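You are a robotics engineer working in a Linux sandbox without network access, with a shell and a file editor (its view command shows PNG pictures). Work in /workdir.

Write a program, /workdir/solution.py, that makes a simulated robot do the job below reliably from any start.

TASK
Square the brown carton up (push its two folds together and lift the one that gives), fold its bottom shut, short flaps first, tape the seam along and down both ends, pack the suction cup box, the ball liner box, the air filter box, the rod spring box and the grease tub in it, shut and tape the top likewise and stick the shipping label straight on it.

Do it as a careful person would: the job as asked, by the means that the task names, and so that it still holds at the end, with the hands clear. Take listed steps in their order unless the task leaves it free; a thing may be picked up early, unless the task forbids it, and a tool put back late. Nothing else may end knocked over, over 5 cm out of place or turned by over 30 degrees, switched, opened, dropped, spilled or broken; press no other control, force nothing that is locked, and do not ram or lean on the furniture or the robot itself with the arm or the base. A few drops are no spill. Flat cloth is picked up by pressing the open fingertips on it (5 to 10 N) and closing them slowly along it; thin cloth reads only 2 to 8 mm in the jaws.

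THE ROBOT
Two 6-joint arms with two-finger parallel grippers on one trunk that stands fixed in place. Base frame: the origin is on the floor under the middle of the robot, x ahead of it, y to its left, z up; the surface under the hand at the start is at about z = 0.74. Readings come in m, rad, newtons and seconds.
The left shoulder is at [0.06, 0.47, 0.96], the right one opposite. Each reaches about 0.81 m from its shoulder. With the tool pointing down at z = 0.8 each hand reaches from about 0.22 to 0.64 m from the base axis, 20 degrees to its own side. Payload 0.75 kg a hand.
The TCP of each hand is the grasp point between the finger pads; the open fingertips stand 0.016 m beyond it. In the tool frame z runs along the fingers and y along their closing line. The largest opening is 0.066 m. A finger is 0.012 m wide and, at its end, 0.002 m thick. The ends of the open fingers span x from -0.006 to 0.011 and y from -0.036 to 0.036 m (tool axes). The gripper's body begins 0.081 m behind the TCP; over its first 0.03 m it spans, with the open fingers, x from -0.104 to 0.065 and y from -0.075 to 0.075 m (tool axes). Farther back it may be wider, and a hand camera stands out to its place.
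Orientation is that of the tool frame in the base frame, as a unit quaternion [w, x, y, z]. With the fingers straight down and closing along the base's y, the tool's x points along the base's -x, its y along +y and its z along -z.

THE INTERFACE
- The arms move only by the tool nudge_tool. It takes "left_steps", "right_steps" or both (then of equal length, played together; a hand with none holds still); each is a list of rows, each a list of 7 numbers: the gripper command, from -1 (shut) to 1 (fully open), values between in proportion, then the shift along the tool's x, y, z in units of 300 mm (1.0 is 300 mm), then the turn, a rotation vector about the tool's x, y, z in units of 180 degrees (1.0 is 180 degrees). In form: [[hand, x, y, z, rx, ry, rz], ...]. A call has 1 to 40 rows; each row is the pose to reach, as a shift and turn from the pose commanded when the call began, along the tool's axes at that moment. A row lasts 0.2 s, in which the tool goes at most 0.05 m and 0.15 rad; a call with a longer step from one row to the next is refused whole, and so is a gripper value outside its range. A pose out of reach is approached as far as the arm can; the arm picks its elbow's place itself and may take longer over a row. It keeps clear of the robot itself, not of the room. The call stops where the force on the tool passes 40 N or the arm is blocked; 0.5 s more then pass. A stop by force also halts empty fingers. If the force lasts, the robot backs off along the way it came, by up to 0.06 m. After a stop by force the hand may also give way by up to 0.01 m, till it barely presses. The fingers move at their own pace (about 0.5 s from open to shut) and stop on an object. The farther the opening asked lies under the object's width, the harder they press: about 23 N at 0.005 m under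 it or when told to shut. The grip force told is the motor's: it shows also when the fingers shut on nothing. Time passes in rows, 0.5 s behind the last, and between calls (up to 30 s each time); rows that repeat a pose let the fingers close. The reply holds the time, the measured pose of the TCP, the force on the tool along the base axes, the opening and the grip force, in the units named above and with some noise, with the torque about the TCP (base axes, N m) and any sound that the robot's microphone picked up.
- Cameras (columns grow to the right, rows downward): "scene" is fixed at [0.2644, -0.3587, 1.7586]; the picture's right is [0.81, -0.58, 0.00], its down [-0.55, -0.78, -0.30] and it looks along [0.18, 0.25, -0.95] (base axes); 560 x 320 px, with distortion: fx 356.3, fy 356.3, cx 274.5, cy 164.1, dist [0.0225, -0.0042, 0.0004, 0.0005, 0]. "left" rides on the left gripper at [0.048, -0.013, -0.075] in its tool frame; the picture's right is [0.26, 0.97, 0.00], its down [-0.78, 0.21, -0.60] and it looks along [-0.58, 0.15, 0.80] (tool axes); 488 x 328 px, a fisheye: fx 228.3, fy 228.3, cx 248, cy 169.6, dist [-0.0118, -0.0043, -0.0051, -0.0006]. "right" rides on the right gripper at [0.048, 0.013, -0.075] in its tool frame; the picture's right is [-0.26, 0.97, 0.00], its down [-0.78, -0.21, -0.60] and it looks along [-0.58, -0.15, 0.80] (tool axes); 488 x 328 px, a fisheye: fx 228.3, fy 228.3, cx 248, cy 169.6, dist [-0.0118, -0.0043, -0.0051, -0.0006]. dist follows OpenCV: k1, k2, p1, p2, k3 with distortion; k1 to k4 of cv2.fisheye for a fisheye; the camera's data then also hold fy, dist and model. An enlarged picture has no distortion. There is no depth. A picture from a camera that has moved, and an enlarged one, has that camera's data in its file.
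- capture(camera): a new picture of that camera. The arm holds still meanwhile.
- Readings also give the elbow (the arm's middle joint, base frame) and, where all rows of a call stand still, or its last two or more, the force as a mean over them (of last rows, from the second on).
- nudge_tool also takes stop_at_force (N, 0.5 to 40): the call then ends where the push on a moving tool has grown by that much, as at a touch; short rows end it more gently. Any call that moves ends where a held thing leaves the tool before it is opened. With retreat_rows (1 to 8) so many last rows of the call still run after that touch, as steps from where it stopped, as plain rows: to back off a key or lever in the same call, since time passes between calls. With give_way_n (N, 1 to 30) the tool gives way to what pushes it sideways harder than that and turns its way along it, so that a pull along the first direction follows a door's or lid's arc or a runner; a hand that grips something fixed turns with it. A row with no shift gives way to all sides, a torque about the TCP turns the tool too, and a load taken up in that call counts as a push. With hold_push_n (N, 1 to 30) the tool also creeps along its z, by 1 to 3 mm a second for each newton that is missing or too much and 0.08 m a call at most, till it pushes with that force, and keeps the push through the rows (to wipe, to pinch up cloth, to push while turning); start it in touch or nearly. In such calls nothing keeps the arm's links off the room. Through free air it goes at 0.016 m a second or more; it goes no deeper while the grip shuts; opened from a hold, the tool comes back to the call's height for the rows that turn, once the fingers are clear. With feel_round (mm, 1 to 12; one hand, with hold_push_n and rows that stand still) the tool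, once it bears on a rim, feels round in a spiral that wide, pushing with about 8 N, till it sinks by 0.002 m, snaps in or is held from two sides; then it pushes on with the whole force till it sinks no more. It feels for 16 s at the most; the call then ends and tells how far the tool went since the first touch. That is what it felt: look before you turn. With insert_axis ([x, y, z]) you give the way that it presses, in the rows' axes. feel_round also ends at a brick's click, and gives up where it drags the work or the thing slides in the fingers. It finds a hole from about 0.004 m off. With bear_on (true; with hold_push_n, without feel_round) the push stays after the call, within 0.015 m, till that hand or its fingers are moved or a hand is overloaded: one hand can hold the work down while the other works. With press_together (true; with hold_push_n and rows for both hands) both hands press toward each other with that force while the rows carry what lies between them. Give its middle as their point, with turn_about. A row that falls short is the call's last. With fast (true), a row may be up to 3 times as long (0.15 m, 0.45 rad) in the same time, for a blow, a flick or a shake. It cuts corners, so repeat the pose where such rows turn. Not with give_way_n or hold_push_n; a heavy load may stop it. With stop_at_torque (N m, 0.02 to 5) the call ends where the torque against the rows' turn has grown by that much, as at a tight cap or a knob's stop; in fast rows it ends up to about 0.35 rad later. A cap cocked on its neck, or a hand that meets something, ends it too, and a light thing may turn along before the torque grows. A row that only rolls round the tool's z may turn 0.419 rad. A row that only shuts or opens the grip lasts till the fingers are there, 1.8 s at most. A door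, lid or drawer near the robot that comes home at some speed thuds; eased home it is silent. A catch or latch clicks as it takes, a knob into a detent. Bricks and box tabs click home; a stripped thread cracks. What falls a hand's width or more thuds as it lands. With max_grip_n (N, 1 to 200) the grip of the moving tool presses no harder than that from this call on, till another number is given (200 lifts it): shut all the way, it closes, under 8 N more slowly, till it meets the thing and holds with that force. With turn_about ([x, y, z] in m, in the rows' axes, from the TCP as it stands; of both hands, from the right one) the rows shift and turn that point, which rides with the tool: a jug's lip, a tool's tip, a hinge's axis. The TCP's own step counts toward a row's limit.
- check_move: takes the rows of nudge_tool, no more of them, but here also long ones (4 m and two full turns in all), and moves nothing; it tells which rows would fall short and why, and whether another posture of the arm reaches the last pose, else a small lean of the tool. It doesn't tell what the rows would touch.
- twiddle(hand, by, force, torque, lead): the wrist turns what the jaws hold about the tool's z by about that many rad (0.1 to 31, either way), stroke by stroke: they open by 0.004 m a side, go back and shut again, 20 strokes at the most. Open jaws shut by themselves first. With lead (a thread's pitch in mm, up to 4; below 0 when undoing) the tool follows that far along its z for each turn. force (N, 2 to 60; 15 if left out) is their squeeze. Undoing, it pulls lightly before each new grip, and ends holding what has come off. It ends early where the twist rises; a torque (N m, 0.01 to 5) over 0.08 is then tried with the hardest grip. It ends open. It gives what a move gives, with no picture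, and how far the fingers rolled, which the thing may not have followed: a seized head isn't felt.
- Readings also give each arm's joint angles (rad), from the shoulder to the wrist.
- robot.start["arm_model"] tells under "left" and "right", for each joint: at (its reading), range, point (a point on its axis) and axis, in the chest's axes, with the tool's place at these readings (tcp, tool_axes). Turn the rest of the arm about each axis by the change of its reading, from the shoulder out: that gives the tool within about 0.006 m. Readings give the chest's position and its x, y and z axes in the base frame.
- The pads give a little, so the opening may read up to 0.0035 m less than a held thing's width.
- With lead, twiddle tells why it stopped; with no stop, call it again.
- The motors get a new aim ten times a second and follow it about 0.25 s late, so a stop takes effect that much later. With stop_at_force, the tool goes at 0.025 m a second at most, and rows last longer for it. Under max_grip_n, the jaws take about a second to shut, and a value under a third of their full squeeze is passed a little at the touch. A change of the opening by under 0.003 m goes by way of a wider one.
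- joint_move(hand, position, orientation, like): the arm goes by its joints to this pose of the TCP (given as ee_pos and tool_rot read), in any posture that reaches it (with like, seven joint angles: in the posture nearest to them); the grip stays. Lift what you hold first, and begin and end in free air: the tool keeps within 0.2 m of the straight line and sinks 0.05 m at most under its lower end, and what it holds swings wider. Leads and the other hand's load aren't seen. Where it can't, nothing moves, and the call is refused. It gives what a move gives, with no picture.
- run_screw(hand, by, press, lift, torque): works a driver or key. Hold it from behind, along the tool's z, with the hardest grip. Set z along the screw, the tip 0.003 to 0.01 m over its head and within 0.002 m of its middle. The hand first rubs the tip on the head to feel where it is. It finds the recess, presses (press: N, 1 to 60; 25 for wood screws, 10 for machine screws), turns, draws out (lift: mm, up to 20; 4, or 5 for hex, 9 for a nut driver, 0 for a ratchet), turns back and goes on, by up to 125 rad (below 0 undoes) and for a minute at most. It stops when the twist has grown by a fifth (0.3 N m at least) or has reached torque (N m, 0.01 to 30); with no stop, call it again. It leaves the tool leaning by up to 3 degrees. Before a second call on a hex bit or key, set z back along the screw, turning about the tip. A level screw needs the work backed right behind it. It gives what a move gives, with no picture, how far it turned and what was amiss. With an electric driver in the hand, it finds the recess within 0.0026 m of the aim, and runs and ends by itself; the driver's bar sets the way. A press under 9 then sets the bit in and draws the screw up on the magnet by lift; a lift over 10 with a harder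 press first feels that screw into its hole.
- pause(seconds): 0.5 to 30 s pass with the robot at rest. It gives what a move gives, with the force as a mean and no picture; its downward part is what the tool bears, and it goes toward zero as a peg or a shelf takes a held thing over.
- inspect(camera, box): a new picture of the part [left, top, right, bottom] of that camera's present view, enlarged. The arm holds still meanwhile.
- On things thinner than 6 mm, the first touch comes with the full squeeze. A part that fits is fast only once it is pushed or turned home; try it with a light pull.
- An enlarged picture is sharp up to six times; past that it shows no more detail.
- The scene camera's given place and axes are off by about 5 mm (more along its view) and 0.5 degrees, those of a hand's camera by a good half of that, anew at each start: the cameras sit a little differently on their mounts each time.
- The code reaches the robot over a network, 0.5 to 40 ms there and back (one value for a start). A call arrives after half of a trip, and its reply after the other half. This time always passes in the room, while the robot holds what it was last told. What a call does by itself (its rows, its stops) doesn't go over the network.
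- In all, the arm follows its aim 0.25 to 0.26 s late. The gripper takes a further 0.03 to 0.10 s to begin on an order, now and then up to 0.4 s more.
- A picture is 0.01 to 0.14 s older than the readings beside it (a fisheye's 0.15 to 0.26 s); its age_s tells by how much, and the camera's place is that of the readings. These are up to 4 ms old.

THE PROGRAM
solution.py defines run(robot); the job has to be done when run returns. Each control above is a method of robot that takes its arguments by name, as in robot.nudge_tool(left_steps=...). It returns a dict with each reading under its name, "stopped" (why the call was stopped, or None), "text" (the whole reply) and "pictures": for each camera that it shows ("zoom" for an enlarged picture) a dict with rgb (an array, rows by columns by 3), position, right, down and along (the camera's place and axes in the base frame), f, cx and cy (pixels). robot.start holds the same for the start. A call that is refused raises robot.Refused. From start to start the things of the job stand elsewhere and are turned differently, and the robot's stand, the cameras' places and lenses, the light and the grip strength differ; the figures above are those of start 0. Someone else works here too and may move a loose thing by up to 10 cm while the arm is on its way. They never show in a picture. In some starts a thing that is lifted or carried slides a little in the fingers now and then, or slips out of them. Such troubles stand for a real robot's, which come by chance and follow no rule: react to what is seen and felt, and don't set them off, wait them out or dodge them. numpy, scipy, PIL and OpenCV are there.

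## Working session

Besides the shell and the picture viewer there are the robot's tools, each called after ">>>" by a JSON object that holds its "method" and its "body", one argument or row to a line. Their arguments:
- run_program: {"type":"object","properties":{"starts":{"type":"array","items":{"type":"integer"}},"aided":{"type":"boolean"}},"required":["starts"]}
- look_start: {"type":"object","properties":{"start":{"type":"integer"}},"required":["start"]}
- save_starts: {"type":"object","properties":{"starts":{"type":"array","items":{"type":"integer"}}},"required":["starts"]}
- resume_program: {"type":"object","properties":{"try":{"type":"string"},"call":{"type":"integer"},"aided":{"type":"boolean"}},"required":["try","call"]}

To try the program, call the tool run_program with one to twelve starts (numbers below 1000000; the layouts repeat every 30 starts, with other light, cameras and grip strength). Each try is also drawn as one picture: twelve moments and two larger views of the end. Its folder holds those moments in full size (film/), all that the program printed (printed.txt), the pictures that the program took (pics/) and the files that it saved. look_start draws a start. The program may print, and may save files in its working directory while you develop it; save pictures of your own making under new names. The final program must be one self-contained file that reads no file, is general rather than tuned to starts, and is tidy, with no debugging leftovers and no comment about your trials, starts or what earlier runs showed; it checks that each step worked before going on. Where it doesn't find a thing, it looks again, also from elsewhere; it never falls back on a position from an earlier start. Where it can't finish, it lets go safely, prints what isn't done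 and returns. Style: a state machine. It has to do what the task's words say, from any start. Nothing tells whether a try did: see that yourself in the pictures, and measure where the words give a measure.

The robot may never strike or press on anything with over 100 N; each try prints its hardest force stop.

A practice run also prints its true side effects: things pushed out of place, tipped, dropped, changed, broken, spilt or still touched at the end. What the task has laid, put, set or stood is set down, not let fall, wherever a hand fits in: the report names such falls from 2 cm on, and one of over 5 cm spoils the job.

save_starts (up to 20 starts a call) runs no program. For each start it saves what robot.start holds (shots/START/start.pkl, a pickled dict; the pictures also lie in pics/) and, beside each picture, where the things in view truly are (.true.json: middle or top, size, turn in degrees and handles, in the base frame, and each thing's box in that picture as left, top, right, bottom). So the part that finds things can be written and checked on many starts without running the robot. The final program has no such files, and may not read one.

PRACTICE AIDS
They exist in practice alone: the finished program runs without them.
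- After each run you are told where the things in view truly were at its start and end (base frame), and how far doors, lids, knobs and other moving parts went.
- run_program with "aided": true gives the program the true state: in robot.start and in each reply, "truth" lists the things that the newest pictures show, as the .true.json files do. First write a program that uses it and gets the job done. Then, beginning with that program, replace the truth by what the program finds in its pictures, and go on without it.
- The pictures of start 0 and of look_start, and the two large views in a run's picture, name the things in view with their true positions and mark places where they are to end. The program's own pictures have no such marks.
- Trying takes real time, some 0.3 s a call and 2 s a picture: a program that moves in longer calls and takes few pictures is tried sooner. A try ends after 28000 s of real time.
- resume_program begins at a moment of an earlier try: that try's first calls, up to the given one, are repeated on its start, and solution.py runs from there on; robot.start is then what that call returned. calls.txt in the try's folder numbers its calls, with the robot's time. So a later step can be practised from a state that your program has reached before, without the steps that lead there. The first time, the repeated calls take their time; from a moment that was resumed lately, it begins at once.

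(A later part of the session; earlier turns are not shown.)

```bash
cd /workdir; ls; wc -l dev/*.py
```

```text
__pycache__
dev
pics
runs
shots
solution.py
start0
tmp
  103 dev/base.py
   66 dev/dbg.py
   13 dev/e1.py
   25 dev/e10.py
   31 dev/e11.py
   33 dev/e12.py
    8 dev/e13.py
   26 dev/e14.py
    9 dev/e15.py
   10 dev/e16.py
    9 dev/e17.py
   11 dev/e18.py
   16 dev/e19.py
   20 dev/e2.py
   20 dev/e20.py
   23 dev/e21.py
   16 dev/e3.py
   17 dev/e4.py
   40 dev/e5.py
    9 dev/e6.py
   20 dev/e7.py
   22 dev/e8.py
    5 dev/e9.py
   31 dev/gunx.py
  127 dev/motion.py
   13 dev/rec.py
   35 dev/s1.py
   47 dev/s2.py
   71 dev/s3.py
   38 dev/s4.py
  149 dev/s5.py
   35 dev/s6.py
 1098 total
```

```bash
cd /workdir; cat dev/base.py dev/motion.py
```

```text
import math, json, time
import numpy as np, cv2
from scipy.spatial.transform import Rotation as Rot

np.set_printoptions(precision=4, suppress=True, linewidth=160)
UP = np.array([0., 0., 1.])
def V(*a): return np.array(a, float)
def unit(v): v = np.asarray(v, float); return v / np.linalg.norm(v)
def rot(axis, deg): return Rot.from_rotvec(unit(axis) * math.radians(deg)).as_matrix()
def rotz(deg): return rot(UP, deg)
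def rvec(R): return Rot.from_matrix(R).as_rotvec()
def rmat(v): return Rot.from_rotvec(v).as_matrix()
def q2m(q): return Rot.from_quat([q[1], q[2], q[3], q[0]]).as_matrix()
def m2q(R):
    q = Rot.from_matrix(R).as_quat(); return [float(q[3]), float(q[0]), float(q[1]), float(q[2])]
def frame(z, y):
    z = unit(z); y = np.asarray(y, float); y = unit(y - z * (y @ z))
    return np.column_stack([np.cross(y, z), y, z])
DOWN = frame([0, 0, -1], [0, 1, 0])

def Ry(a): c, s = math.cos(a), math.sin(a); return np.array([[c, 0, s], [0, 1, 0], [-s, 0, c]])
def Rz(a): c, s = math.cos(a), math.sin(a); return np.array([[c, -s, 0], [s, c, 0], [0, 0, 1]])

class Kin:
    """Waist, shoulder, elbow and a spherical wrist."""
    IDX = [0, 1, 3, 4, 5, 6]
    def __init__(s, model, chest):
        at = np.array(model['at'])[s.IDX]; pt = np.array(model['point'])[s.IDX]
        s.rng = np.array(model['range'])[s.IDX]
        m = model['axis'][0][2]
        s.sign = V(m, 1, 1, m, 1, m)
        s.shoulder = pt[1] + chest
        s.upper = (Rz(m * at[0]) @ Ry(at[1])).T @ (pt[2] - pt[1]) * V(1, 0, 1)
        s.fore = np.linalg.norm(pt[4] - pt[2]); s.hand = np.linalg.norm(model['tcp'] - pt[4])
    def chain(s, q):
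        q = q * s.sign
        R1 = Rz(q[0]); elbow = s.shoulder + R1 @ Ry(q[1]) @ s.upper
        R3 = R1 @ Ry(q[1] + q[2]); wrist = elbow + s.fore * R3[:, 2]
        R5 = R3 @ Rz(q[3]) @ Ry(q[4]); R = R5 @ Rz(q[5])
        pts = np.array([s.shoulder, s.shoulder, elbow, (elbow + 2 * wrist) / 3, wrist, wrist + 0.105 * R[:, 2]])
        axs = np.array([UP, R1[:, 1], R1[:, 1], R3[:, 2], R5[:, 1], R[:, 2]]) * s.sign[:, None]
        return wrist + s.hand * R[:, 2], R, pts, axs
    def fk(s, q): return s.chain(q)[:2]
    def jac(s, q):
        p, R, pts, axs = s.chain(q)
        return np.vstack([np.cross(axs, p - pts).T, axs.T])
    def solutions(s, p, R):
        w = p - s.hand * R[:, 2] - s.shoulder
        d = np.linalg.norm(w); up = np.linalg.norm(s.upper); bend = math.atan2(s.upper[0], s.upper[2])
        c = (d * d - up * up - s.fore ** 2) / (2 * up * s.fore)
        if abs(c) > 0.975: return []
        e = math.acos(c); q1 = math.atan2(w[1], w[0])
        q2 = math.acos(w[2] / d) - math.atan2(s.fore * math.sin(e), up + s.fore * c) - bend
        M = (Rz(q1) @ Ry(q2 + e + bend)).T @ R
        q5 = math.acos(min(1, max(-1, M[2, 2])))
        out = []
        for f in (1, -1):
            q = V(q1, q2, e + bend, math.atan2(f * M[1, 2], f * M[0, 2]), f * q5, math.atan2(f * M[2, 1], -f * M[2, 0])) * s.sign
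            if (q > s.rng[:, 0] + 0.06).all() and (q < s.rng[:, 1] - 0.06).all(): out.append(q)
        return out
    def ik(s, p, R, near):
        return min(s.solutions(p, R), key=lambda q: np.abs(q - near).sum(), default=None)

def project(c, P):
    d = np.asarray(P, float) - c['position']
    x, y, z = d @ c['right'], d @ c['down'], d @ c['along']
    k = c.get('dist'); 
    if c.get('model') == 'fisheye':
        r = np.hypot(x, y) + 1e-12; t = np.arctan2(r, z); t2 = t * t
        g = t * (1 + t2 * (k[0] + t2 * (k[1] + t2 * (k[2] + t2 * k[3])))) / r
        x, y = x * g, y * g
    else:
        x, y = x / z, y / z
        if k is not None:
            r2 = x * x + y * y; g = 1 + r2 * (k[0] + r2 * (k[1] + r2 * k[4]))
            x, y = x * g + 2 * k[2] * x * y + k[3] * (r2 + 2 * x * x), y * g + k[2] * (r2 + 2 * y * y) + 2 * k[3] * x * y
    return np.stack([c['cx'] + c['f'] * x, c['cy'] + c.get('fy', c['f']) * y], -1)

def rays(c, uv):
    uv = np.asarray(uv, float)
    x, y = (uv[..., 0] - c['cx']) / c['f'], (uv[..., 1] - c['cy']) / c.get('fy', c['f'])
    k = c.get('dist'); z = np.ones_like(x)
    if c.get('model') == 'fisheye':
        r = np.hypot(x, y) + 1e-12; t = r.copy()
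        for _ in range(8):
            t2 = t * t; t = r / (1 + t2 * (k[0] + t2 * (k[1] + t2 * (k[2] + t2 * k[3]))))
        x, y, z = x / r * np.sin(t), y / r * np.sin(t), np.cos(t)
    elif k is not None:
        x0, y0 = x, y
        for _ in range(6):
            r2 = x * x + y * y; g = 1 + r2 * (k[0] + r2 * (k[1] + r2 * k[4]))
            x, y = (x0 - 2 * k[2] * x * y - k[3] * (r2 + 2 * x * x)) / g, (y0 - k[2] * (r2 + 2 * y * y) - 2 * k[3] * x * y) / g
    d = x[..., None] * c['right'] + y[..., None] * c['down'] + z[..., None] * c['along']
    return d / np.linalg.norm(d, axis=-1, keepdims=True)

def on_plane(c, uv, z):
    d = rays(c, uv)
    return c['position'] + d * ((z - c['position'][2]) / d[..., 2])[..., None]

HULL = np.array([(x, s * y, z) for s in (1, -1) for x, y, z in (
    (4, 36, 16), (-20, 57, -45), (29, 57, -45), (19, 75, -72), (-19, 75, -72), (19, 75, -100), (-19, 75, -100), (62, 28, -70), (62, 28, -92),
    (-60, 25, -90), (-115, 25, -95), (-115, 25, -140), (35, 35, -140), (-35, 35, -230), (35, 35, -230))]) / 1000
def hull(p, R): return p + HULL @ R.T

HANDS = ('left', 'right')
CAM_AT = {'left': V(0.048, -0.013, -0.075), 'right': V(0.048, 0.013, -0.075)}
TABLE = 0.74
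OPEN = 0.066
SAG = V(0, 0.003, 0.003, 0.015, 0.015, 0.03)            # rad per N m of gravity torque
STICK = V(0.003, 0.010, 0.006, 0.0015, 0.0015, 0.004)   # rad lost to friction

class Trouble(Exception):
    pass

def gravity(kin, q):
    p, R, pts, axs = kin.chain(q)
    masses = [(0.8, pts[1] + 0.7 * (pts[2] - pts[1]), 1), (0.33, pts[2] + 0.55 * (pts[3] - pts[2]), 2),
              (0.4, (pts[3] + pts[4]) / 2, 3), (0.1, (pts[4] + pts[5]) / 2, 4), (0.55, p - R @ V(0.008, 0, 0.115), 5)]
    tau = np.zeros(6)
    for m, c, link in masses:
        d = c - pts[:link + 1]
        tau[:link + 1] += 9.81 * m * (d[:, 0] * axs[:link + 1, 1] - d[:, 1] * axs[:link + 1, 0])
    return tau

class Arm:
    def __init__(s, name, start):
        s.name = name
        s.kin = Kin(start['arm_model'][name], V(*start['chest position']))
        s.off = np.zeros(6)
        s.read(start)
        s.stick = np.zeros(6)
        s.trim = np.zeros(6)
        s.cmd = s.kin.fk(s.q - SAG * gravity(s.kin, s.q))
        s.qd = s.q + s.off
        s.grip = s.width
    def read(s, r):
        n = s.name
        s.rp, s.rR = V(*r[n + '_ee_pos']), q2m(r[n + '_tool_rot'])
        s.q = V(*r[n + '_joint angles'])[Kin.IDX]
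        s.width, s.squeeze = r[n + '_grip_width'], r[n + '_grasp_force']
        s.force = V(*r.get(n + '_mean force', r[n + '_force']))
        s.torque = V(*r[n + '_torque'])
    @property
    def pose(s):
        p0, R0 = s.kin.fk(s.q); p1, R1 = s.kin.fk(s.q + s.off)
        return s.rp + p1 - p0, R1 @ R0.T @ s.rR
    @property
    def goal(s): return s.kin.fk(s.qd)
    def command(s, q):
        qr = q - s.off
        return s.kin.fk(qr - SAG * gravity(s.kin, qr) + s.stick + s.trim)

class Bot:
    def __init__(s, robot):
        s.robot = robot
        s.arm = {h: Arm(h, robot.start) for h in HANDS}
        s.last = robot.start
    def take(s, r):
        s.last = r
        for a in s.arm.values(): a.read(r)
        return r
    def resync(s, h):
        a = s.arm[h]
        a.cmd = (a.rp.copy(), a.rR.copy()); a.qd = a.q + a.off; a.stick[:] = 0; a.trim[:] = 0
    def jump(s, h, p, R, branch=1):
        """Go by the joints, in free air, into the posture whose wrist is bent the given way."""
        a = s.arm[h]
        found = sorted(a.kin.solutions(p, R), key=lambda q: -branch * q[4])
        if not found: raise Trouble(f'{h} hand cannot reach {p}')
        q0, q1 = a.qd, found[0]
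        n = math.ceil(np.abs(q1 - q0).max() / 1.6)
        for k in range(1, n + 1):
            q = q0 + (q1 - q0) * k / n
            if k < n and abs(q[4]) < 0.25: q[4] = math.copysign(0.25, q1[4])
            a.stick = STICK * np.sign(q - a.qd); a.trim[:] = 0
            cp, cR = a.command(q)
            r = s.take(s.robot.joint_move(hand=h, position=cp.tolist(), orientation=m2q(cR), like=np.insert(q - a.off, 2, 0).tolist()))
            a.cmd, a.qd = (cp, cR), q
            if r['stopped']: s.resync(h); raise Trouble(r['stopped'])
    def move(s, left=None, right=None, speed=0.15, turn=0.6, hold=0, **options):
        """ways: lists of (position, axes[, opening]); the two hands pass their n-th points together."""
        ways = {h: w for h, w in (('left', left), ('right', right)) if w is not None}
        ways = {h: [w] if isinstance(w, tuple) else list(w) for h, w in ways.items()}
        n = max(map(len, ways.values()))
        for h, w in ways.items():
            a = s.arm[h]; full = [(*a.goal, a.grip)]
            for k in w + [w[-1]] * (n - len(w)):
                full.append((np.asarray(k[0], float), k[1], k[2] if len(k) > 2 else full[-1][2]))
            ways[h] = full
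        times = np.r_[0, np.cumsum([max(max(np.linalg.norm(w[i + 1][0] - w[i][0]) / speed,
                                 np.linalg.norm(rvec(w[i + 1][1] @ w[i][1].T)) / turn, 1e-3) for w in ways.values()) for i in range(n)])]
        count = max(1, math.ceil(times[-1] / 0.2))
        plan = {}
        for h, w in ways.items():
            a = s.arm[h]; q = a.qd; plan[h] = []; kept = a.stick.copy()
            for t in np.r_[np.arange(1, count + 1) / count, np.ones(hold)] * times[-1]:
                i = min(n - 1, int(np.searchsorted(times, t - 1e-9)) - 1); i = max(i, 0)
                f = (t - times[i]) / (times[i + 1] - times[i])
                p = w[i][0] + f * (w[i + 1][0] - w[i][0])
                R = rmat(f * rvec(w[i + 1][1] @ w[i][1].T)) @ w[i][1]
                q2 = a.kin.ik(p, R, q)
                if q2 is None or np.abs(q2 - q).max() > 0.9:
                    a.stick = kept; raise Trouble(f'{h} hand cannot reach {p}, {q2}')
                a.stick = np.clip(a.stick + 2 * (q2 - q), -STICK, STICK); q = q2
                plan[h].append((*a.command(q), w[i + 1][2], q))
        for k in range(0, count + hold, 40):
            rows = {}
            for h in ways:
                p0, R0 = s.arm[h].cmd
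                rows[h + '_steps'] = [[float(np.clip(2 * g / OPEN - 1, -1, 1)), *(R0.T @ (p - p0) / 0.3).tolist(), *(rvec(R0.T @ R) / math.pi).tolist()]
                                      for p, R, g, q in plan[h][k:k + 40]]
            r = s.take(s.robot.nudge_tool(**rows, **options))
            for h in ways:
                a = s.arm[h]; p, R, a.grip, a.qd = plan[h][k:k + 40][-1]; a.cmd = (p, R)
            if r['stopped']:
                for h in ways: s.resync(h)
                return r['stopped']
    def glide(s, h, p, R, **options):
        """Go to a pose along the straight line in joint space, with the wrist bent as it is."""
        a = s.arm[h]
        found = [q for q in a.kin.solutions(p, R) if q[4] * a.qd[4] > 0]
        if not found: raise Trouble(f'{h} hand cannot reach {p}')
        n = max(1, math.ceil(np.abs(found[0] - a.qd).max() / 0.15))
        return s.move(**{h: [a.kin.fk(a.qd + (found[0] - a.qd) * k / n) for k in range(1, n + 1)]}, **options)
    def grip(s, h, opening, rows=3, **options):
        return s.move(**{h: (*s.arm[h].goal, opening)}, hold=rows - 1, **options)
    def settle(s, *hands):
        for h in hands:
            a = s.arm[h]; a.trim += a.qd - a.q - a.off
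        return s.move(**{h: s.arm[h].goal for h in hands}, hold=1)
```

```bash
cd /workdir; cat dev/rec.py dev/dbg.py dev/s1.py dev/s2.py dev/s3.py dev/s4.py
```

```text
import pickle
class Rec:
    """development only: logs every call and reply"""
    def __init__(s, robot):
        s._r = robot; s.start = robot.start; s.Refused = robot.Refused; s.n = 0
        s.f = open('log.pkl', 'wb'); pickle.dump(('start', {}, robot.start), s.f); s.f.flush()
    def __getattr__(s, name):
        def call(**k):
            s.n += 1
            r = getattr(s._r, name)(**k)
            pickle.dump((name, k, r), s.f); s.f.flush()
            return r
        return call
OFFS={9:{'left':[-0.6,-0.3,0.3,2,1.3,-0.1],'right':[-0.5,0.4,-0.5,0.5,1.3,-1]},1:{'left':[-0.2,-0.3,-0.3,1.8,-0.9,1.],'right':[-0.7,0,-0.5,0.4,2.1,2.6]}}
import os
def startno(): return int(os.getcwd().split('start')[-1].split('_')[0])
def mkbot(robot):
    b=Bot(Rec(robot))
    for h in HANDS:
        a=b.arm[h]; a.off=np.radians(OFFS[startno()][h]); a.qd=a.q+a.off
    return b
def say(b,tag,*hs):
    for h in hs or HANDS:
        a=b.arm[h]; p,R=a.pose; gp,gR=a.goal
        print(f'#{b.robot.n} {tag} {h[0]} p',np.round(p,3),'err',np.round((p-gp)*1000,1),np.round(np.degrees(rvec(R@gR.T)),1),'F',np.round(a.force,0),'w',a.width,b.last['stopped'] or '')
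def shot(b,P,half=60,cam='scene'):
    c=b.robot.start['pictures']['scene'] if 'scene' in b.robot.start.get('pictures',{}) else None
    if c is None:
        if not hasattr(b,'sc'): b.sc=b.robot.capture(camera='scene')['pictures']['scene']
        c=b.sc
    u,v=project(c,P); H,W=c['rgb'].shape[:2]
    r=b.robot.inspect(camera='scene',box=[int(max(0,u-half*1.75)),int(max(0,v-half)),int(min(W,u+half*1.75)),int(min(H,v+half))])
    return r
def tell(r,pat='carton'):
    print('   ', '; '.join(t['name'].replace('brown carton','c')+(f" {t['now']:.0f}" if 'now' in t else f" {t.get('centre')} y{t.get('yaw')} t{t.get('tilt')}") for t in sorted(r.get('truth',[]),key=lambda t:t['name']) if pat in t['name'] and 'inside' not in t['name']))
def truth(r,name):
    return [t for t in r['truth'] if t['name']==name][0]
def tilted(lean_dir,deg,xdir):
    """tool pointing down, its body leaning toward lean_dir; tool x toward xdir"""
    z=-(UP*math.cos(math.radians(deg))+unit(lean_dir)*math.sin(math.radians(deg)))
    return frame(z,np.cross(z,xdir))
TIP=V(0.004,0,0.016)
def at(p,R,g=None,tip=TIP): return (p-R@tip,R) if g is None else (p-R@tip,R,g)
class _P(pickle.Pickler):
    def reducer_override(s,o):
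        if isinstance(o,type) and o.__module__=='<run_path>': return (eval,(f"__import__('builtins')._G['{o.__name__}']",))
        return NotImplemented
import builtins; builtins._G=globals()
def ck(b,**extra):
    """checkpoint for resume"""
    rb=b.robot; b.robot=None; last=b.last; b.last=None
    with open(f'ck_{rb.n}.pkl','wb') as f: _P(f).dump((b,extra,rb.n))
    b.robot=rb; b.last=last
    print('CHECKPOINT',rb.n)
def resume(robot,run,n):
    import glob
    b,extra,n=pickle.load(open(glob.glob(f'/workdir/runs/{run}*/ck_{n}.pkl')[0],'rb'))
    b.robot=Rec(robot); b.robot.n=n; b.last={'stopped':None}
    return b,extra
def look(b,P=(0.42,-0.2,0.82),half=85,pat='carton'):
    r=shot(b,V(*P),half); tell(r,pat); return r
def view(b,h,eye,target,up=UP,high=20):
    """tool pose that puts the hand's camera at eye, looking at target"""
    sg=1 if h=='left' else -1
    C=np.column_stack([V(0.26*sg,0.97,0),V(-0.78,0.21*sg,-0.60),V(-0.58,0.15*sg,0.80)]); U,_,Wt=np.linalg.svd(C); C=U@Wt
    z=unit(target-eye); x=unit(np.cross(z,up)); R=rot(x,-high)@np.column_stack([x,np.cross(z,x),z])@C.T
    return eye-R@CAM_AT[h],R
def zoom(b,h,P,half=50):
    c=b.robot.capture(camera=h)['pictures'][h]; u,v=project(c,P)
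    return b.robot.inspect(camera=h,box=[int(max(0,u-half*1.5)),int(max(0,v-half)),int(min(488,u+half*1.5)),int(min(328,v+half))])
def rejoin(robot,run,n,now):
    b,x=resume(robot,run,n); b.take(robot.start); b.last={'stopped':None}; b.robot.n=now
    for h in HANDS:
        a=b.arm[h]; b.resync(h); a.grip=a.width if a.squeeze<3 else 0.0
        p,R=a.goal; b.jump(h,p+UP*0.01,R,np.sign(a.q[4]))
    return b,x
import sys
def quiet():
    sys.stdout=open('out.txt','w',buffering=1)
L,W,H,FL=0.23,0.16,0.10,0.08
def cosd(x): return math.cos(math.radians(x))
def sind(x): return math.sin(math.radians(x))
def forked(lean_dir,deg,flip=1):
    """tool down, leaning toward lean_dir, fingers closing in the plane of the lean"""
    z=-(UP*cosd(deg)+unit(lean_dir)*sind(deg))
    return frame(z,flip*np.asarray(lean_dir))
def tipdist(b):
    (pl,Rl),(pr,Rr)=b.arm['left'].pose,b.arm['right'].pose
    return np.linalg.norm(pl+Rl@TIP-pr-Rr@TIP)
def open_up(b,O,a):
    RL=tilted(-a,24,-a); RR=tilted(a,10,a)
    b.move(left=[at(O-a*0.012+UP*0.12,RL,0.066),at(O-a*0.012+UP*0.015,RL)],right=[at(O+a*0.405+UP*0.12,RR,0.066),at(O+a*0.405+UP*0.015,RR)])
    b.move(left=at(O-a*0.012+UP*0.005,RL),right=at(O+a*0.405+UP*0.002,RR),speed=0.02); say(b,'down')
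    b.move(left=at(O+a*0.012+UP*0.005,RL),speed=0.02)
    b.move(right=[at(O+a*(0.39-d)+UP*z,RR) for d,z in ((0.0,0.002),(0.015,0.018),(0.05,0.022))],speed=0.02,hold=2); say(b,f'push'); print(tipdist(b))
    look(b,pat='wall')
    b.move(right=at(O+a*(0.39-0.05)+UP*0.07,RR),speed=0.03,hold=1); say(b,'lift'); print(tipdist(b)); look(b,pat='wall')
    C=V(-0.005,0,0)
    def corner(th,s,ov,press=0):
        return at(O+a*(s-ov+L+W*cosd(th))+UP*(0.004+W*sind(th)-press),tilted(a,np.interp(th,[30,60,100],[10,0,-32]),a),tip=C)
    for ths in ((40,50,60,70),(80,90,100,105)):
        Lw=[]; Rw=[]
        for th in ths:
            s=0.012+0.10*(cosd(25)-cosd(th)); h=np.interp(th,[20,60],[0.008,0.025])
            RL=tilted(-a,np.interp(th,[25,70,105],[24,33,58]),-a)
            Lw.append(at(O+a*(s+(h-0.007)*cosd(th)/sind(th))+UP*h,RL))
            Rw.append(corner(th,s,np.interp(th,[40,60,100],[0.03,0.018,0.012]),np.interp(th,[80,105],[0,0.006])))
        b.move(left=Lw,right=Rw,speed=0.04,hold=1); say(b,f'th{th}'); look(b,pat='wall')
    pl,Rl=Lw[-1]
    b.move(left=[(pl-a*0.03+UP*0.015,Rl),(pl-a*0.07+UP*0.04,Rl),(pl-a*0.14+UP*0.08,Rl)],right=[corner(th,s,0.008,0.007) for th in (112,118,122)],speed=0.06); say(b,'away'); look(b,pat='wall')
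    for th in (130,138):
        b.move(right=corner(th,s,0.004,0.007),speed=0.03,hold=1); say(b,f'over{th}','right'); look(b,pat='wall')
    b.move(right=[corner(th,s,0,-0.002) for th in (130,120,110,100,90,80)],speed=0.04)
    p,R=b.arm['right'].goal; b.move(right=(p+UP*0.05+a*0.02,R)); r=look(b,pat='carton')
def T(r,n):
    t=[t for t in r['truth'] if t['name']=='brown carton '+n]
    return t[0] if t else None
def squeeze_pose(c,n,e,half,kappa=30,g=None):
    """n: from the hand to the carton; e: side to which the hand's body leans"""
    z=n*cosd(kappa)-e*sind(kappa)
    R=frame(z,np.cross(z,-e))
    return at(c-n*half,R,g,V(0,0,0.016))
def roll(b,c0,c1,a0,a1,half,sign=1,top=0.91):
    """quarter turn about the horizontal axis a (left to right); sign 1 raises the near side"""
    def both(c,a,psi,gap):
        e=rot(-a,psi*sign)@UP
        return squeeze_pose(c,a,e,half+gap,g=OPEN),squeeze_pose(c,-a,rot(-a,psi*sign*0.3)@UP,half+gap,g=0)
    def go(keys,**k):
        ps=[both(*x) for x in keys]
        return b.move(left=[p[0] for p in ps],right=[p[1] for p in ps],**k)
    l,r=both(c0+UP*0.10,a0,-45,0.03)
    b.jump('left',*l[:2]); b.jump('right',*r[:2])
    go([(c0,a0,-45,0.025)]); say(b,'beside')
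    go([(c0,a0,-45,-0.010)],speed=0.03,hold=1); say(b,'squeezed'); look(b,pat='wall')
    keys=[]
    for f in np.linspace(0.15,1,7):
        c=c0+(c1-c0)*f; psi=-45+90*max(0,(f-0.15)/0.85)
        c[2]=np.interp(f,[0,0.15,0.45,0.8,1],[c0[2],c0[2]+0.04,top,top,c1[2]+0.015])
        keys.append((c,unit(a0+(a1-a0)*f),psi,-0.010))
    go(keys,speed=0.08,turn=0.5,hold=1); say(b,'rolled'); look(b)
    go([(c1,a1,45,-0.010)],speed=0.03,hold=1); say(b,'down')
    go([(c1,a1,45,0.025)],speed=0.04); go([(c1+UP*0.08,a1,20,0.05)])
    return look(b)
def short_flaps(b,c,a,zr,top=135):
    """c: middle; a: left to right; zr: height of the creases"""
    n=np.cross(UP,a)
    def pose(side,ang,r=0.05,out=0.0):
        o=a*side                      # outward
        hinge=c*V(1,1,0)+UP*zr+o*0.1135
        along=UP*cosd(ang)-o*sind(ang); normal=o*cosd(ang)+UP*sind(ang)
        lean=np.interp(ang,[0,90,135],[35,20,12])
        R=forked(o,lean,side*(-1)); R=rot(R[:,1],-8*1)@R if False else R
        return at(hinge+along*r+normal*(0.005+out),R,0.0)
    for h,s in (('left',-1),('right',1)):
        p,R,g=pose(s,0,0.06,0.03); b.jump(h,p+UP*0.03,R)
    b.move(left=pose(-1,0,0.06,0.02),right=pose(1,0,0.06,0.02)); say(b,'outside')
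    for angs in ((0,15,30,45),(60,75,90),(105,120),(top,)):
        b.move(left=[pose(-1,t,np.interp(t,[0,90],[0.06,0.045])) for t in angs],right=[pose(1,t,np.interp(t,[0,90],[0.06,0.045])) for t in angs],speed=0.04,hold=1); say(b,f'{angs[-1]}'); look(b)
    b.move(left=[pose(-1,t,0.045) for t in (110,85,60)],right=[pose(1,t,0.045) for t in (110,85,60)],speed=0.04)
    (pl,Rl),(pr,Rr)=b.arm['left'].goal,b.arm['right'].goal
    b.move(left=(pl+UP*0.06-a*0.1,Rl),right=(pr+UP*0.06+a*0.1,Rr)); return look(b)
GRIP_IN_GUN=V(-0.191,0.036,-0.003)
DROOP=41
def gun_axes(travel,gamma):
    """gun upright, handle leaning by gamma toward the way it travels"""
    u=-travel*sind(gamma)-UP*cosd(gamma); v=-travel*cosd(gamma)+UP*sind(gamma)
    return np.column_stack([u,v,np.cross(u,v)])
def gun_pose(P,G):
    """tool pose that puts the roller's middle at P with the gun's axes G"""
    return P+G@GRIP_IN_GUN, G@frame(V(sind(DROOP),0,-cosd(DROOP)),V(0,-1,0))
def carton_now(b):
    r=look(b,P=(0.40,-0.10,0.9),half=70)
    t=T(r,'inside'); return V(*t['top'][:2],0),t['yaw']
def yaw_carton(b,c0,t0,c1,t1,ztop=1.004):
    """pinch the right-hand long flap and drag"""
    def pose(c,t,z,g):
        m=np.cross(t,UP)
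        return (c-m*0.081+UP*z,tilted(-m,0,t),g)
    b.move(left=(V(0.3,0.25,1.05),DOWN))
    p,R,g=pose(c0,t0,ztop+0.05,0.05); b.jump('right',p,R)
    b.move(right=[pose(c0,t0,ztop+0.04,0.05),pose(c0,t0,ztop-0.02,0.05)],speed=0.08); b.grip('right',0,4); say(b,'pinch','right')
    ang=math.degrees(math.atan2(np.cross(t0,t1)[2],t0@t1))
    b.move(right=[pose(c0+(c1-c0)*f,rotz(ang*f)@t0,ztop-0.018,0) for f in np.linspace(0,1,7)],speed=0.08,hold=1); say(b,'turned','right')
    b.grip('right',0.04,3); b.move(right=pose(c1,t1,ztop+0.05,0.04))

HL,HW,CARD=0.1165,0.0812,0.004
def flap_point(c,out,half,zc,ang,r,gap=0.0):
    """point on the outer face of the flap whose wall lies toward out"""
    along=UP*cosd(ang)-out*sind(ang); normal=out*cosd(ang)+UP*sind(ang)
    return c+out*half+UP*zc+along*r+normal*(CARD/2+0.002+gap)
def finger(R,side,g=OPEN):
    """tool-frame tip of the finger that lies toward side"""
    return V(0.004,np.sign(R[:,1]@side)*(g/2+0.001),0.016)
def straddle(c,t,zc,along=0.07,press=0.0,lean=35):
    return at(c+t*along+UP*(zc+CARD/2-press),tilted(t,lean,t),OPEN)
def above(k,h): return (k[0]+UP*h,*k[1:])
def long_flaps(b,c,t,zc=0.922,a0=0):
    m=np.cross(t,UP)
    def lk(): look(b,P=(0.40,-0.10,0.85),half=70,pat='top')
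    Rw=rot(t,-20)@forked(-t,28,1); 
    if Rw[:,0]@m>0: Rw=Rw@rotz(180)
    def wedge(h): return at(c+t*0.055+m*0.008+UP*(zc-0.002+h),Rw,OPEN,finger(Rw,t))
    Rl=tilted(t,66,t)
    def left(side,ang,g,back=0.0,press=0.0):
        Q=rot(t,-ang*side)
        return at(c+m*side*HW+UP*(zc-press)+Q@(t*(0.095+back)+UP*(0.05+back*0.3)),Q@Rl,g)
    Rv=tilted(-m,10,t)
    def tips(y,h,g): return at(c-t*0.03+m*y+UP*(zc+0.002+h),Rv,g)
    p,R,g=wedge(0.13); b.jump('right',p,R)
    p,R,g=left(1,a0,0.04,0.07); b.jump('left',p+UP*0.03,R,-1)
    b.move(right=wedge(0.04),left=left(1,a0,0.04,0.05),speed=0.08)
    b.move(right=wedge(-0.010),left=left(1,a0,0.04),speed=0.04,hold=1); say(b,'wedge')
    b.grip('left',0,4); say(b,'pinch','left'); print(b.arm['left'].torque)
    b.move(left=[left(1,x,0,0,0.004) for x in (a0,0,10,20,30,40,52)],speed=0.04,turn=0.4,hold=1); say(b,f'left','left'); print(b.arm['left'].torque); lk()
    p,R,g=wedge(-0.01); way=unit(UP*0.88-t*0.47)
    b.move(right=[(p+way*0.035,R)],left=left(1,55,0,0,0.004),speed=0.04); b.move(right=[(p+way*0.12,R)]); say(b,'out'); lk()
    b.move(left=[left(1,x,0,0,0.004) for x in (60,70,78)],right=tips(0.028,0.09,0.0),speed=0.1,turn=0.4,hold=1); say(b,'78'); lk()
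    b.move(right=tips(0.028,0.025,0.0)); b.move(right=tips(0.028,0.003,0.0),speed=0.03,hold=1); say(b,'onto'); lk()
    b.move(left=left(1,78,0.012),hold=2); b.move(left=left(1,78,0.012,0.05),speed=0.05); say(b,'let go'); lk()
    b.move(right=tips(0.028,-0.012,0.0),speed=0.03,hold=1); say(b,'flat'); lk()
    b.move(left=[left(1,40,0.04,0.06),left(-1,0,0.04,0.06)]); b.move(left=left(-1,0,0.04),speed=0.05,hold=1); b.grip('left',0,4); say(b,'pinch2'); 
    b.move(left=[left(-1,x,0,0,0.004) for x in (0,10,20,30,40,50,60,72)],speed=0.04,turn=0.4,hold=1); say(b,f'right72'); print(b.arm['left'].torque); lk()
    b.move(right=[tips(0.028,0.04,0.0),tips(0,0.045,OPEN),tips(0,0.035,OPEN)],speed=0.05,hold=1); say(b,'up'); lk()
    b.move(right=tips(0,0.004,OPEN),speed=0.03,hold=1); say(b,'both'); lk()
    b.move(left=left(-1,75,0.012),hold=2); b.move(left=left(-1,75,0.012,0.05),speed=0.05); say(b,'let go'); lk()
    b.move(right=tips(0,-0.02,OPEN),speed=0.03,hold=2); say(b,'flat'); lk()
    ck(b,c=c,t=t)
    p,R,g=straddle(c,t,zc,press=-0.04)
    b.move(left=above(left(-1,60,0.012,0.09),0.05)); b.jump('left',p+t*0.05+UP*0.03,R,np.sign(max(b.arm['left'].kin.solutions(*straddle(c,t,zc)[:2]),key=lambda q:-abs(q[3]))[4])); b.move(left=straddle(c,t,zc,press=-0.015),speed=0.1,hold=1)
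    b.move(left=straddle(c,t,zc,press=0.02),speed=0.03,hold=1); say(b,'straddle'); lk()
    b.move(right=[tips(0,0.04,OPEN),tips(-0.15,0.10,OPEN)]); say(b,'held'); b.robot.capture(camera='left')
    return carton_now(b)
def axis_t(phi): return rotz(-phi)@V(-1,0,0)
def turn_over(b,c0,phi0,c1,phi1,sign=-1):
    half=0.1185; z0,z1,top=0.855,0.809,0.925
    def both(c,phi,z,psi,gap,kap):
        t=axis_t(phi); e=rot(t,psi*sign)@UP; k=kap*cosd(psi)
        zr=t*cosd(k)-e*sind(k); zl=-axis_t(np.interp(phi,[40,62],[22,32]))*cosd(30)-UP*sind(30)
        return (at(c+t*(half+gap)+UP*z,frame(zl,np.cross(zl,-UP)),0.0),
                at(c-t*(half+gap)+UP*z,frame(zr,np.cross(zr,e)),OPEN))
    def go(keys,**k):
        ps=[both(*x) for x in keys]
        return b.move(left=[p[0] for p in ps],right=[p[1] for p in ps],**k)
    l,r=both(c0,phi0,z0+0.10,0,0.02,75)
    b.jump('left',*l[:2]); b.jump('right',*r[:2])
    go([(c0,phi0,z0,0,0.02,60)]); say(b,'beside')
    go([(c0,phi0,z0,0,-0.012,60)],speed=0.03,hold=1); say(b,'squeezed')
    mid=(c0+c1)/2
    go([(c0,phi0,z0+0.02,0,-0.012,60),(mid,55,top-0.03,0,-0.012,50),(mid,62,top,10,-0.012,40)],speed=0.06,turn=0.4,hold=1); say(b,'up'); look(b)
    go([(mid,62,top,p,-0.012,38) for p in range(20,100,10)],speed=0.08,turn=0.5,hold=1); say(b,'90'); look(b)
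    go([(mid,62,top,p,-0.012,38) for p in range(100,181,10)],speed=0.08,turn=0.5,hold=1); say(b,'180'); look(b)
    go([(c1,(62+phi1)/2,top-0.03,180,-0.012,38),(c1,phi1,z1+0.03,180,-0.012,38)],speed=0.06,turn=0.4)
    go([(c1,phi1,z1-0.002,180,-0.012,38)],speed=0.03,hold=1); say(b,'down')
    go([(c1,phi1,z1,180,0.02,38)],speed=0.04); go([(c1,phi1,z1+0.15,180,0.03,38)])
    return look(b)
def spread(b,c,t,zc=0.846):
    m=np.cross(t,UP)
    def pose(side,ang,r,gap=0.0):
        o=m*side; along=UP*cosd(ang)+o*sind(ang); normal=-o*cosd(ang)+UP*sind(ang)
        lean=np.interp(ang,[0,90,135],[25,20,20])
        R=tilted(unit(o+t*1.2),lean+15,t) if side>0 else tilted(o,lean,o)
        return at(c+t*0.06+o*HW+UP*zc+along*r+normal*(0.005+gap),R,0.0)
    for h,s in (('left',1),('right',-1)):
        p,R,g=pose(s,0,0.12,-0.02); b.jump(h,p,R)
    b.move(left=[pose(1,0,0.10,0.022),pose(1,0,0.055,0.022)],right=[pose(-1,0,0.10,0.022),pose(-1,0,0.055,0.022)],speed=0.06); say(b,'inside')
    for angs in ((0,15,30),(45,60),(75,90),(105,120),(135,)):
        b.move(left=[pose(1,a,0.055) for a in angs],right=[pose(-1,a,0.055) for a in angs],speed=0.04,hold=1); say(b,f'{angs[-1]}'); look(b,pat='top')
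    b.move(left=[pose(1,a,0.055) for a in (110,85,60,40)],right=[pose(-1,a,0.055) for a in (110,85,60,40)],speed=0.04)
    (pl,Rl),(pr,Rr)=b.arm['left'].goal,b.arm['right'].goal
    b.move(left=(pl+UP*0.10+V(0,0.12,0),Rl),right=(pr+UP*0.10+V(0,-0.1,0),Rr)); return look(b)
```

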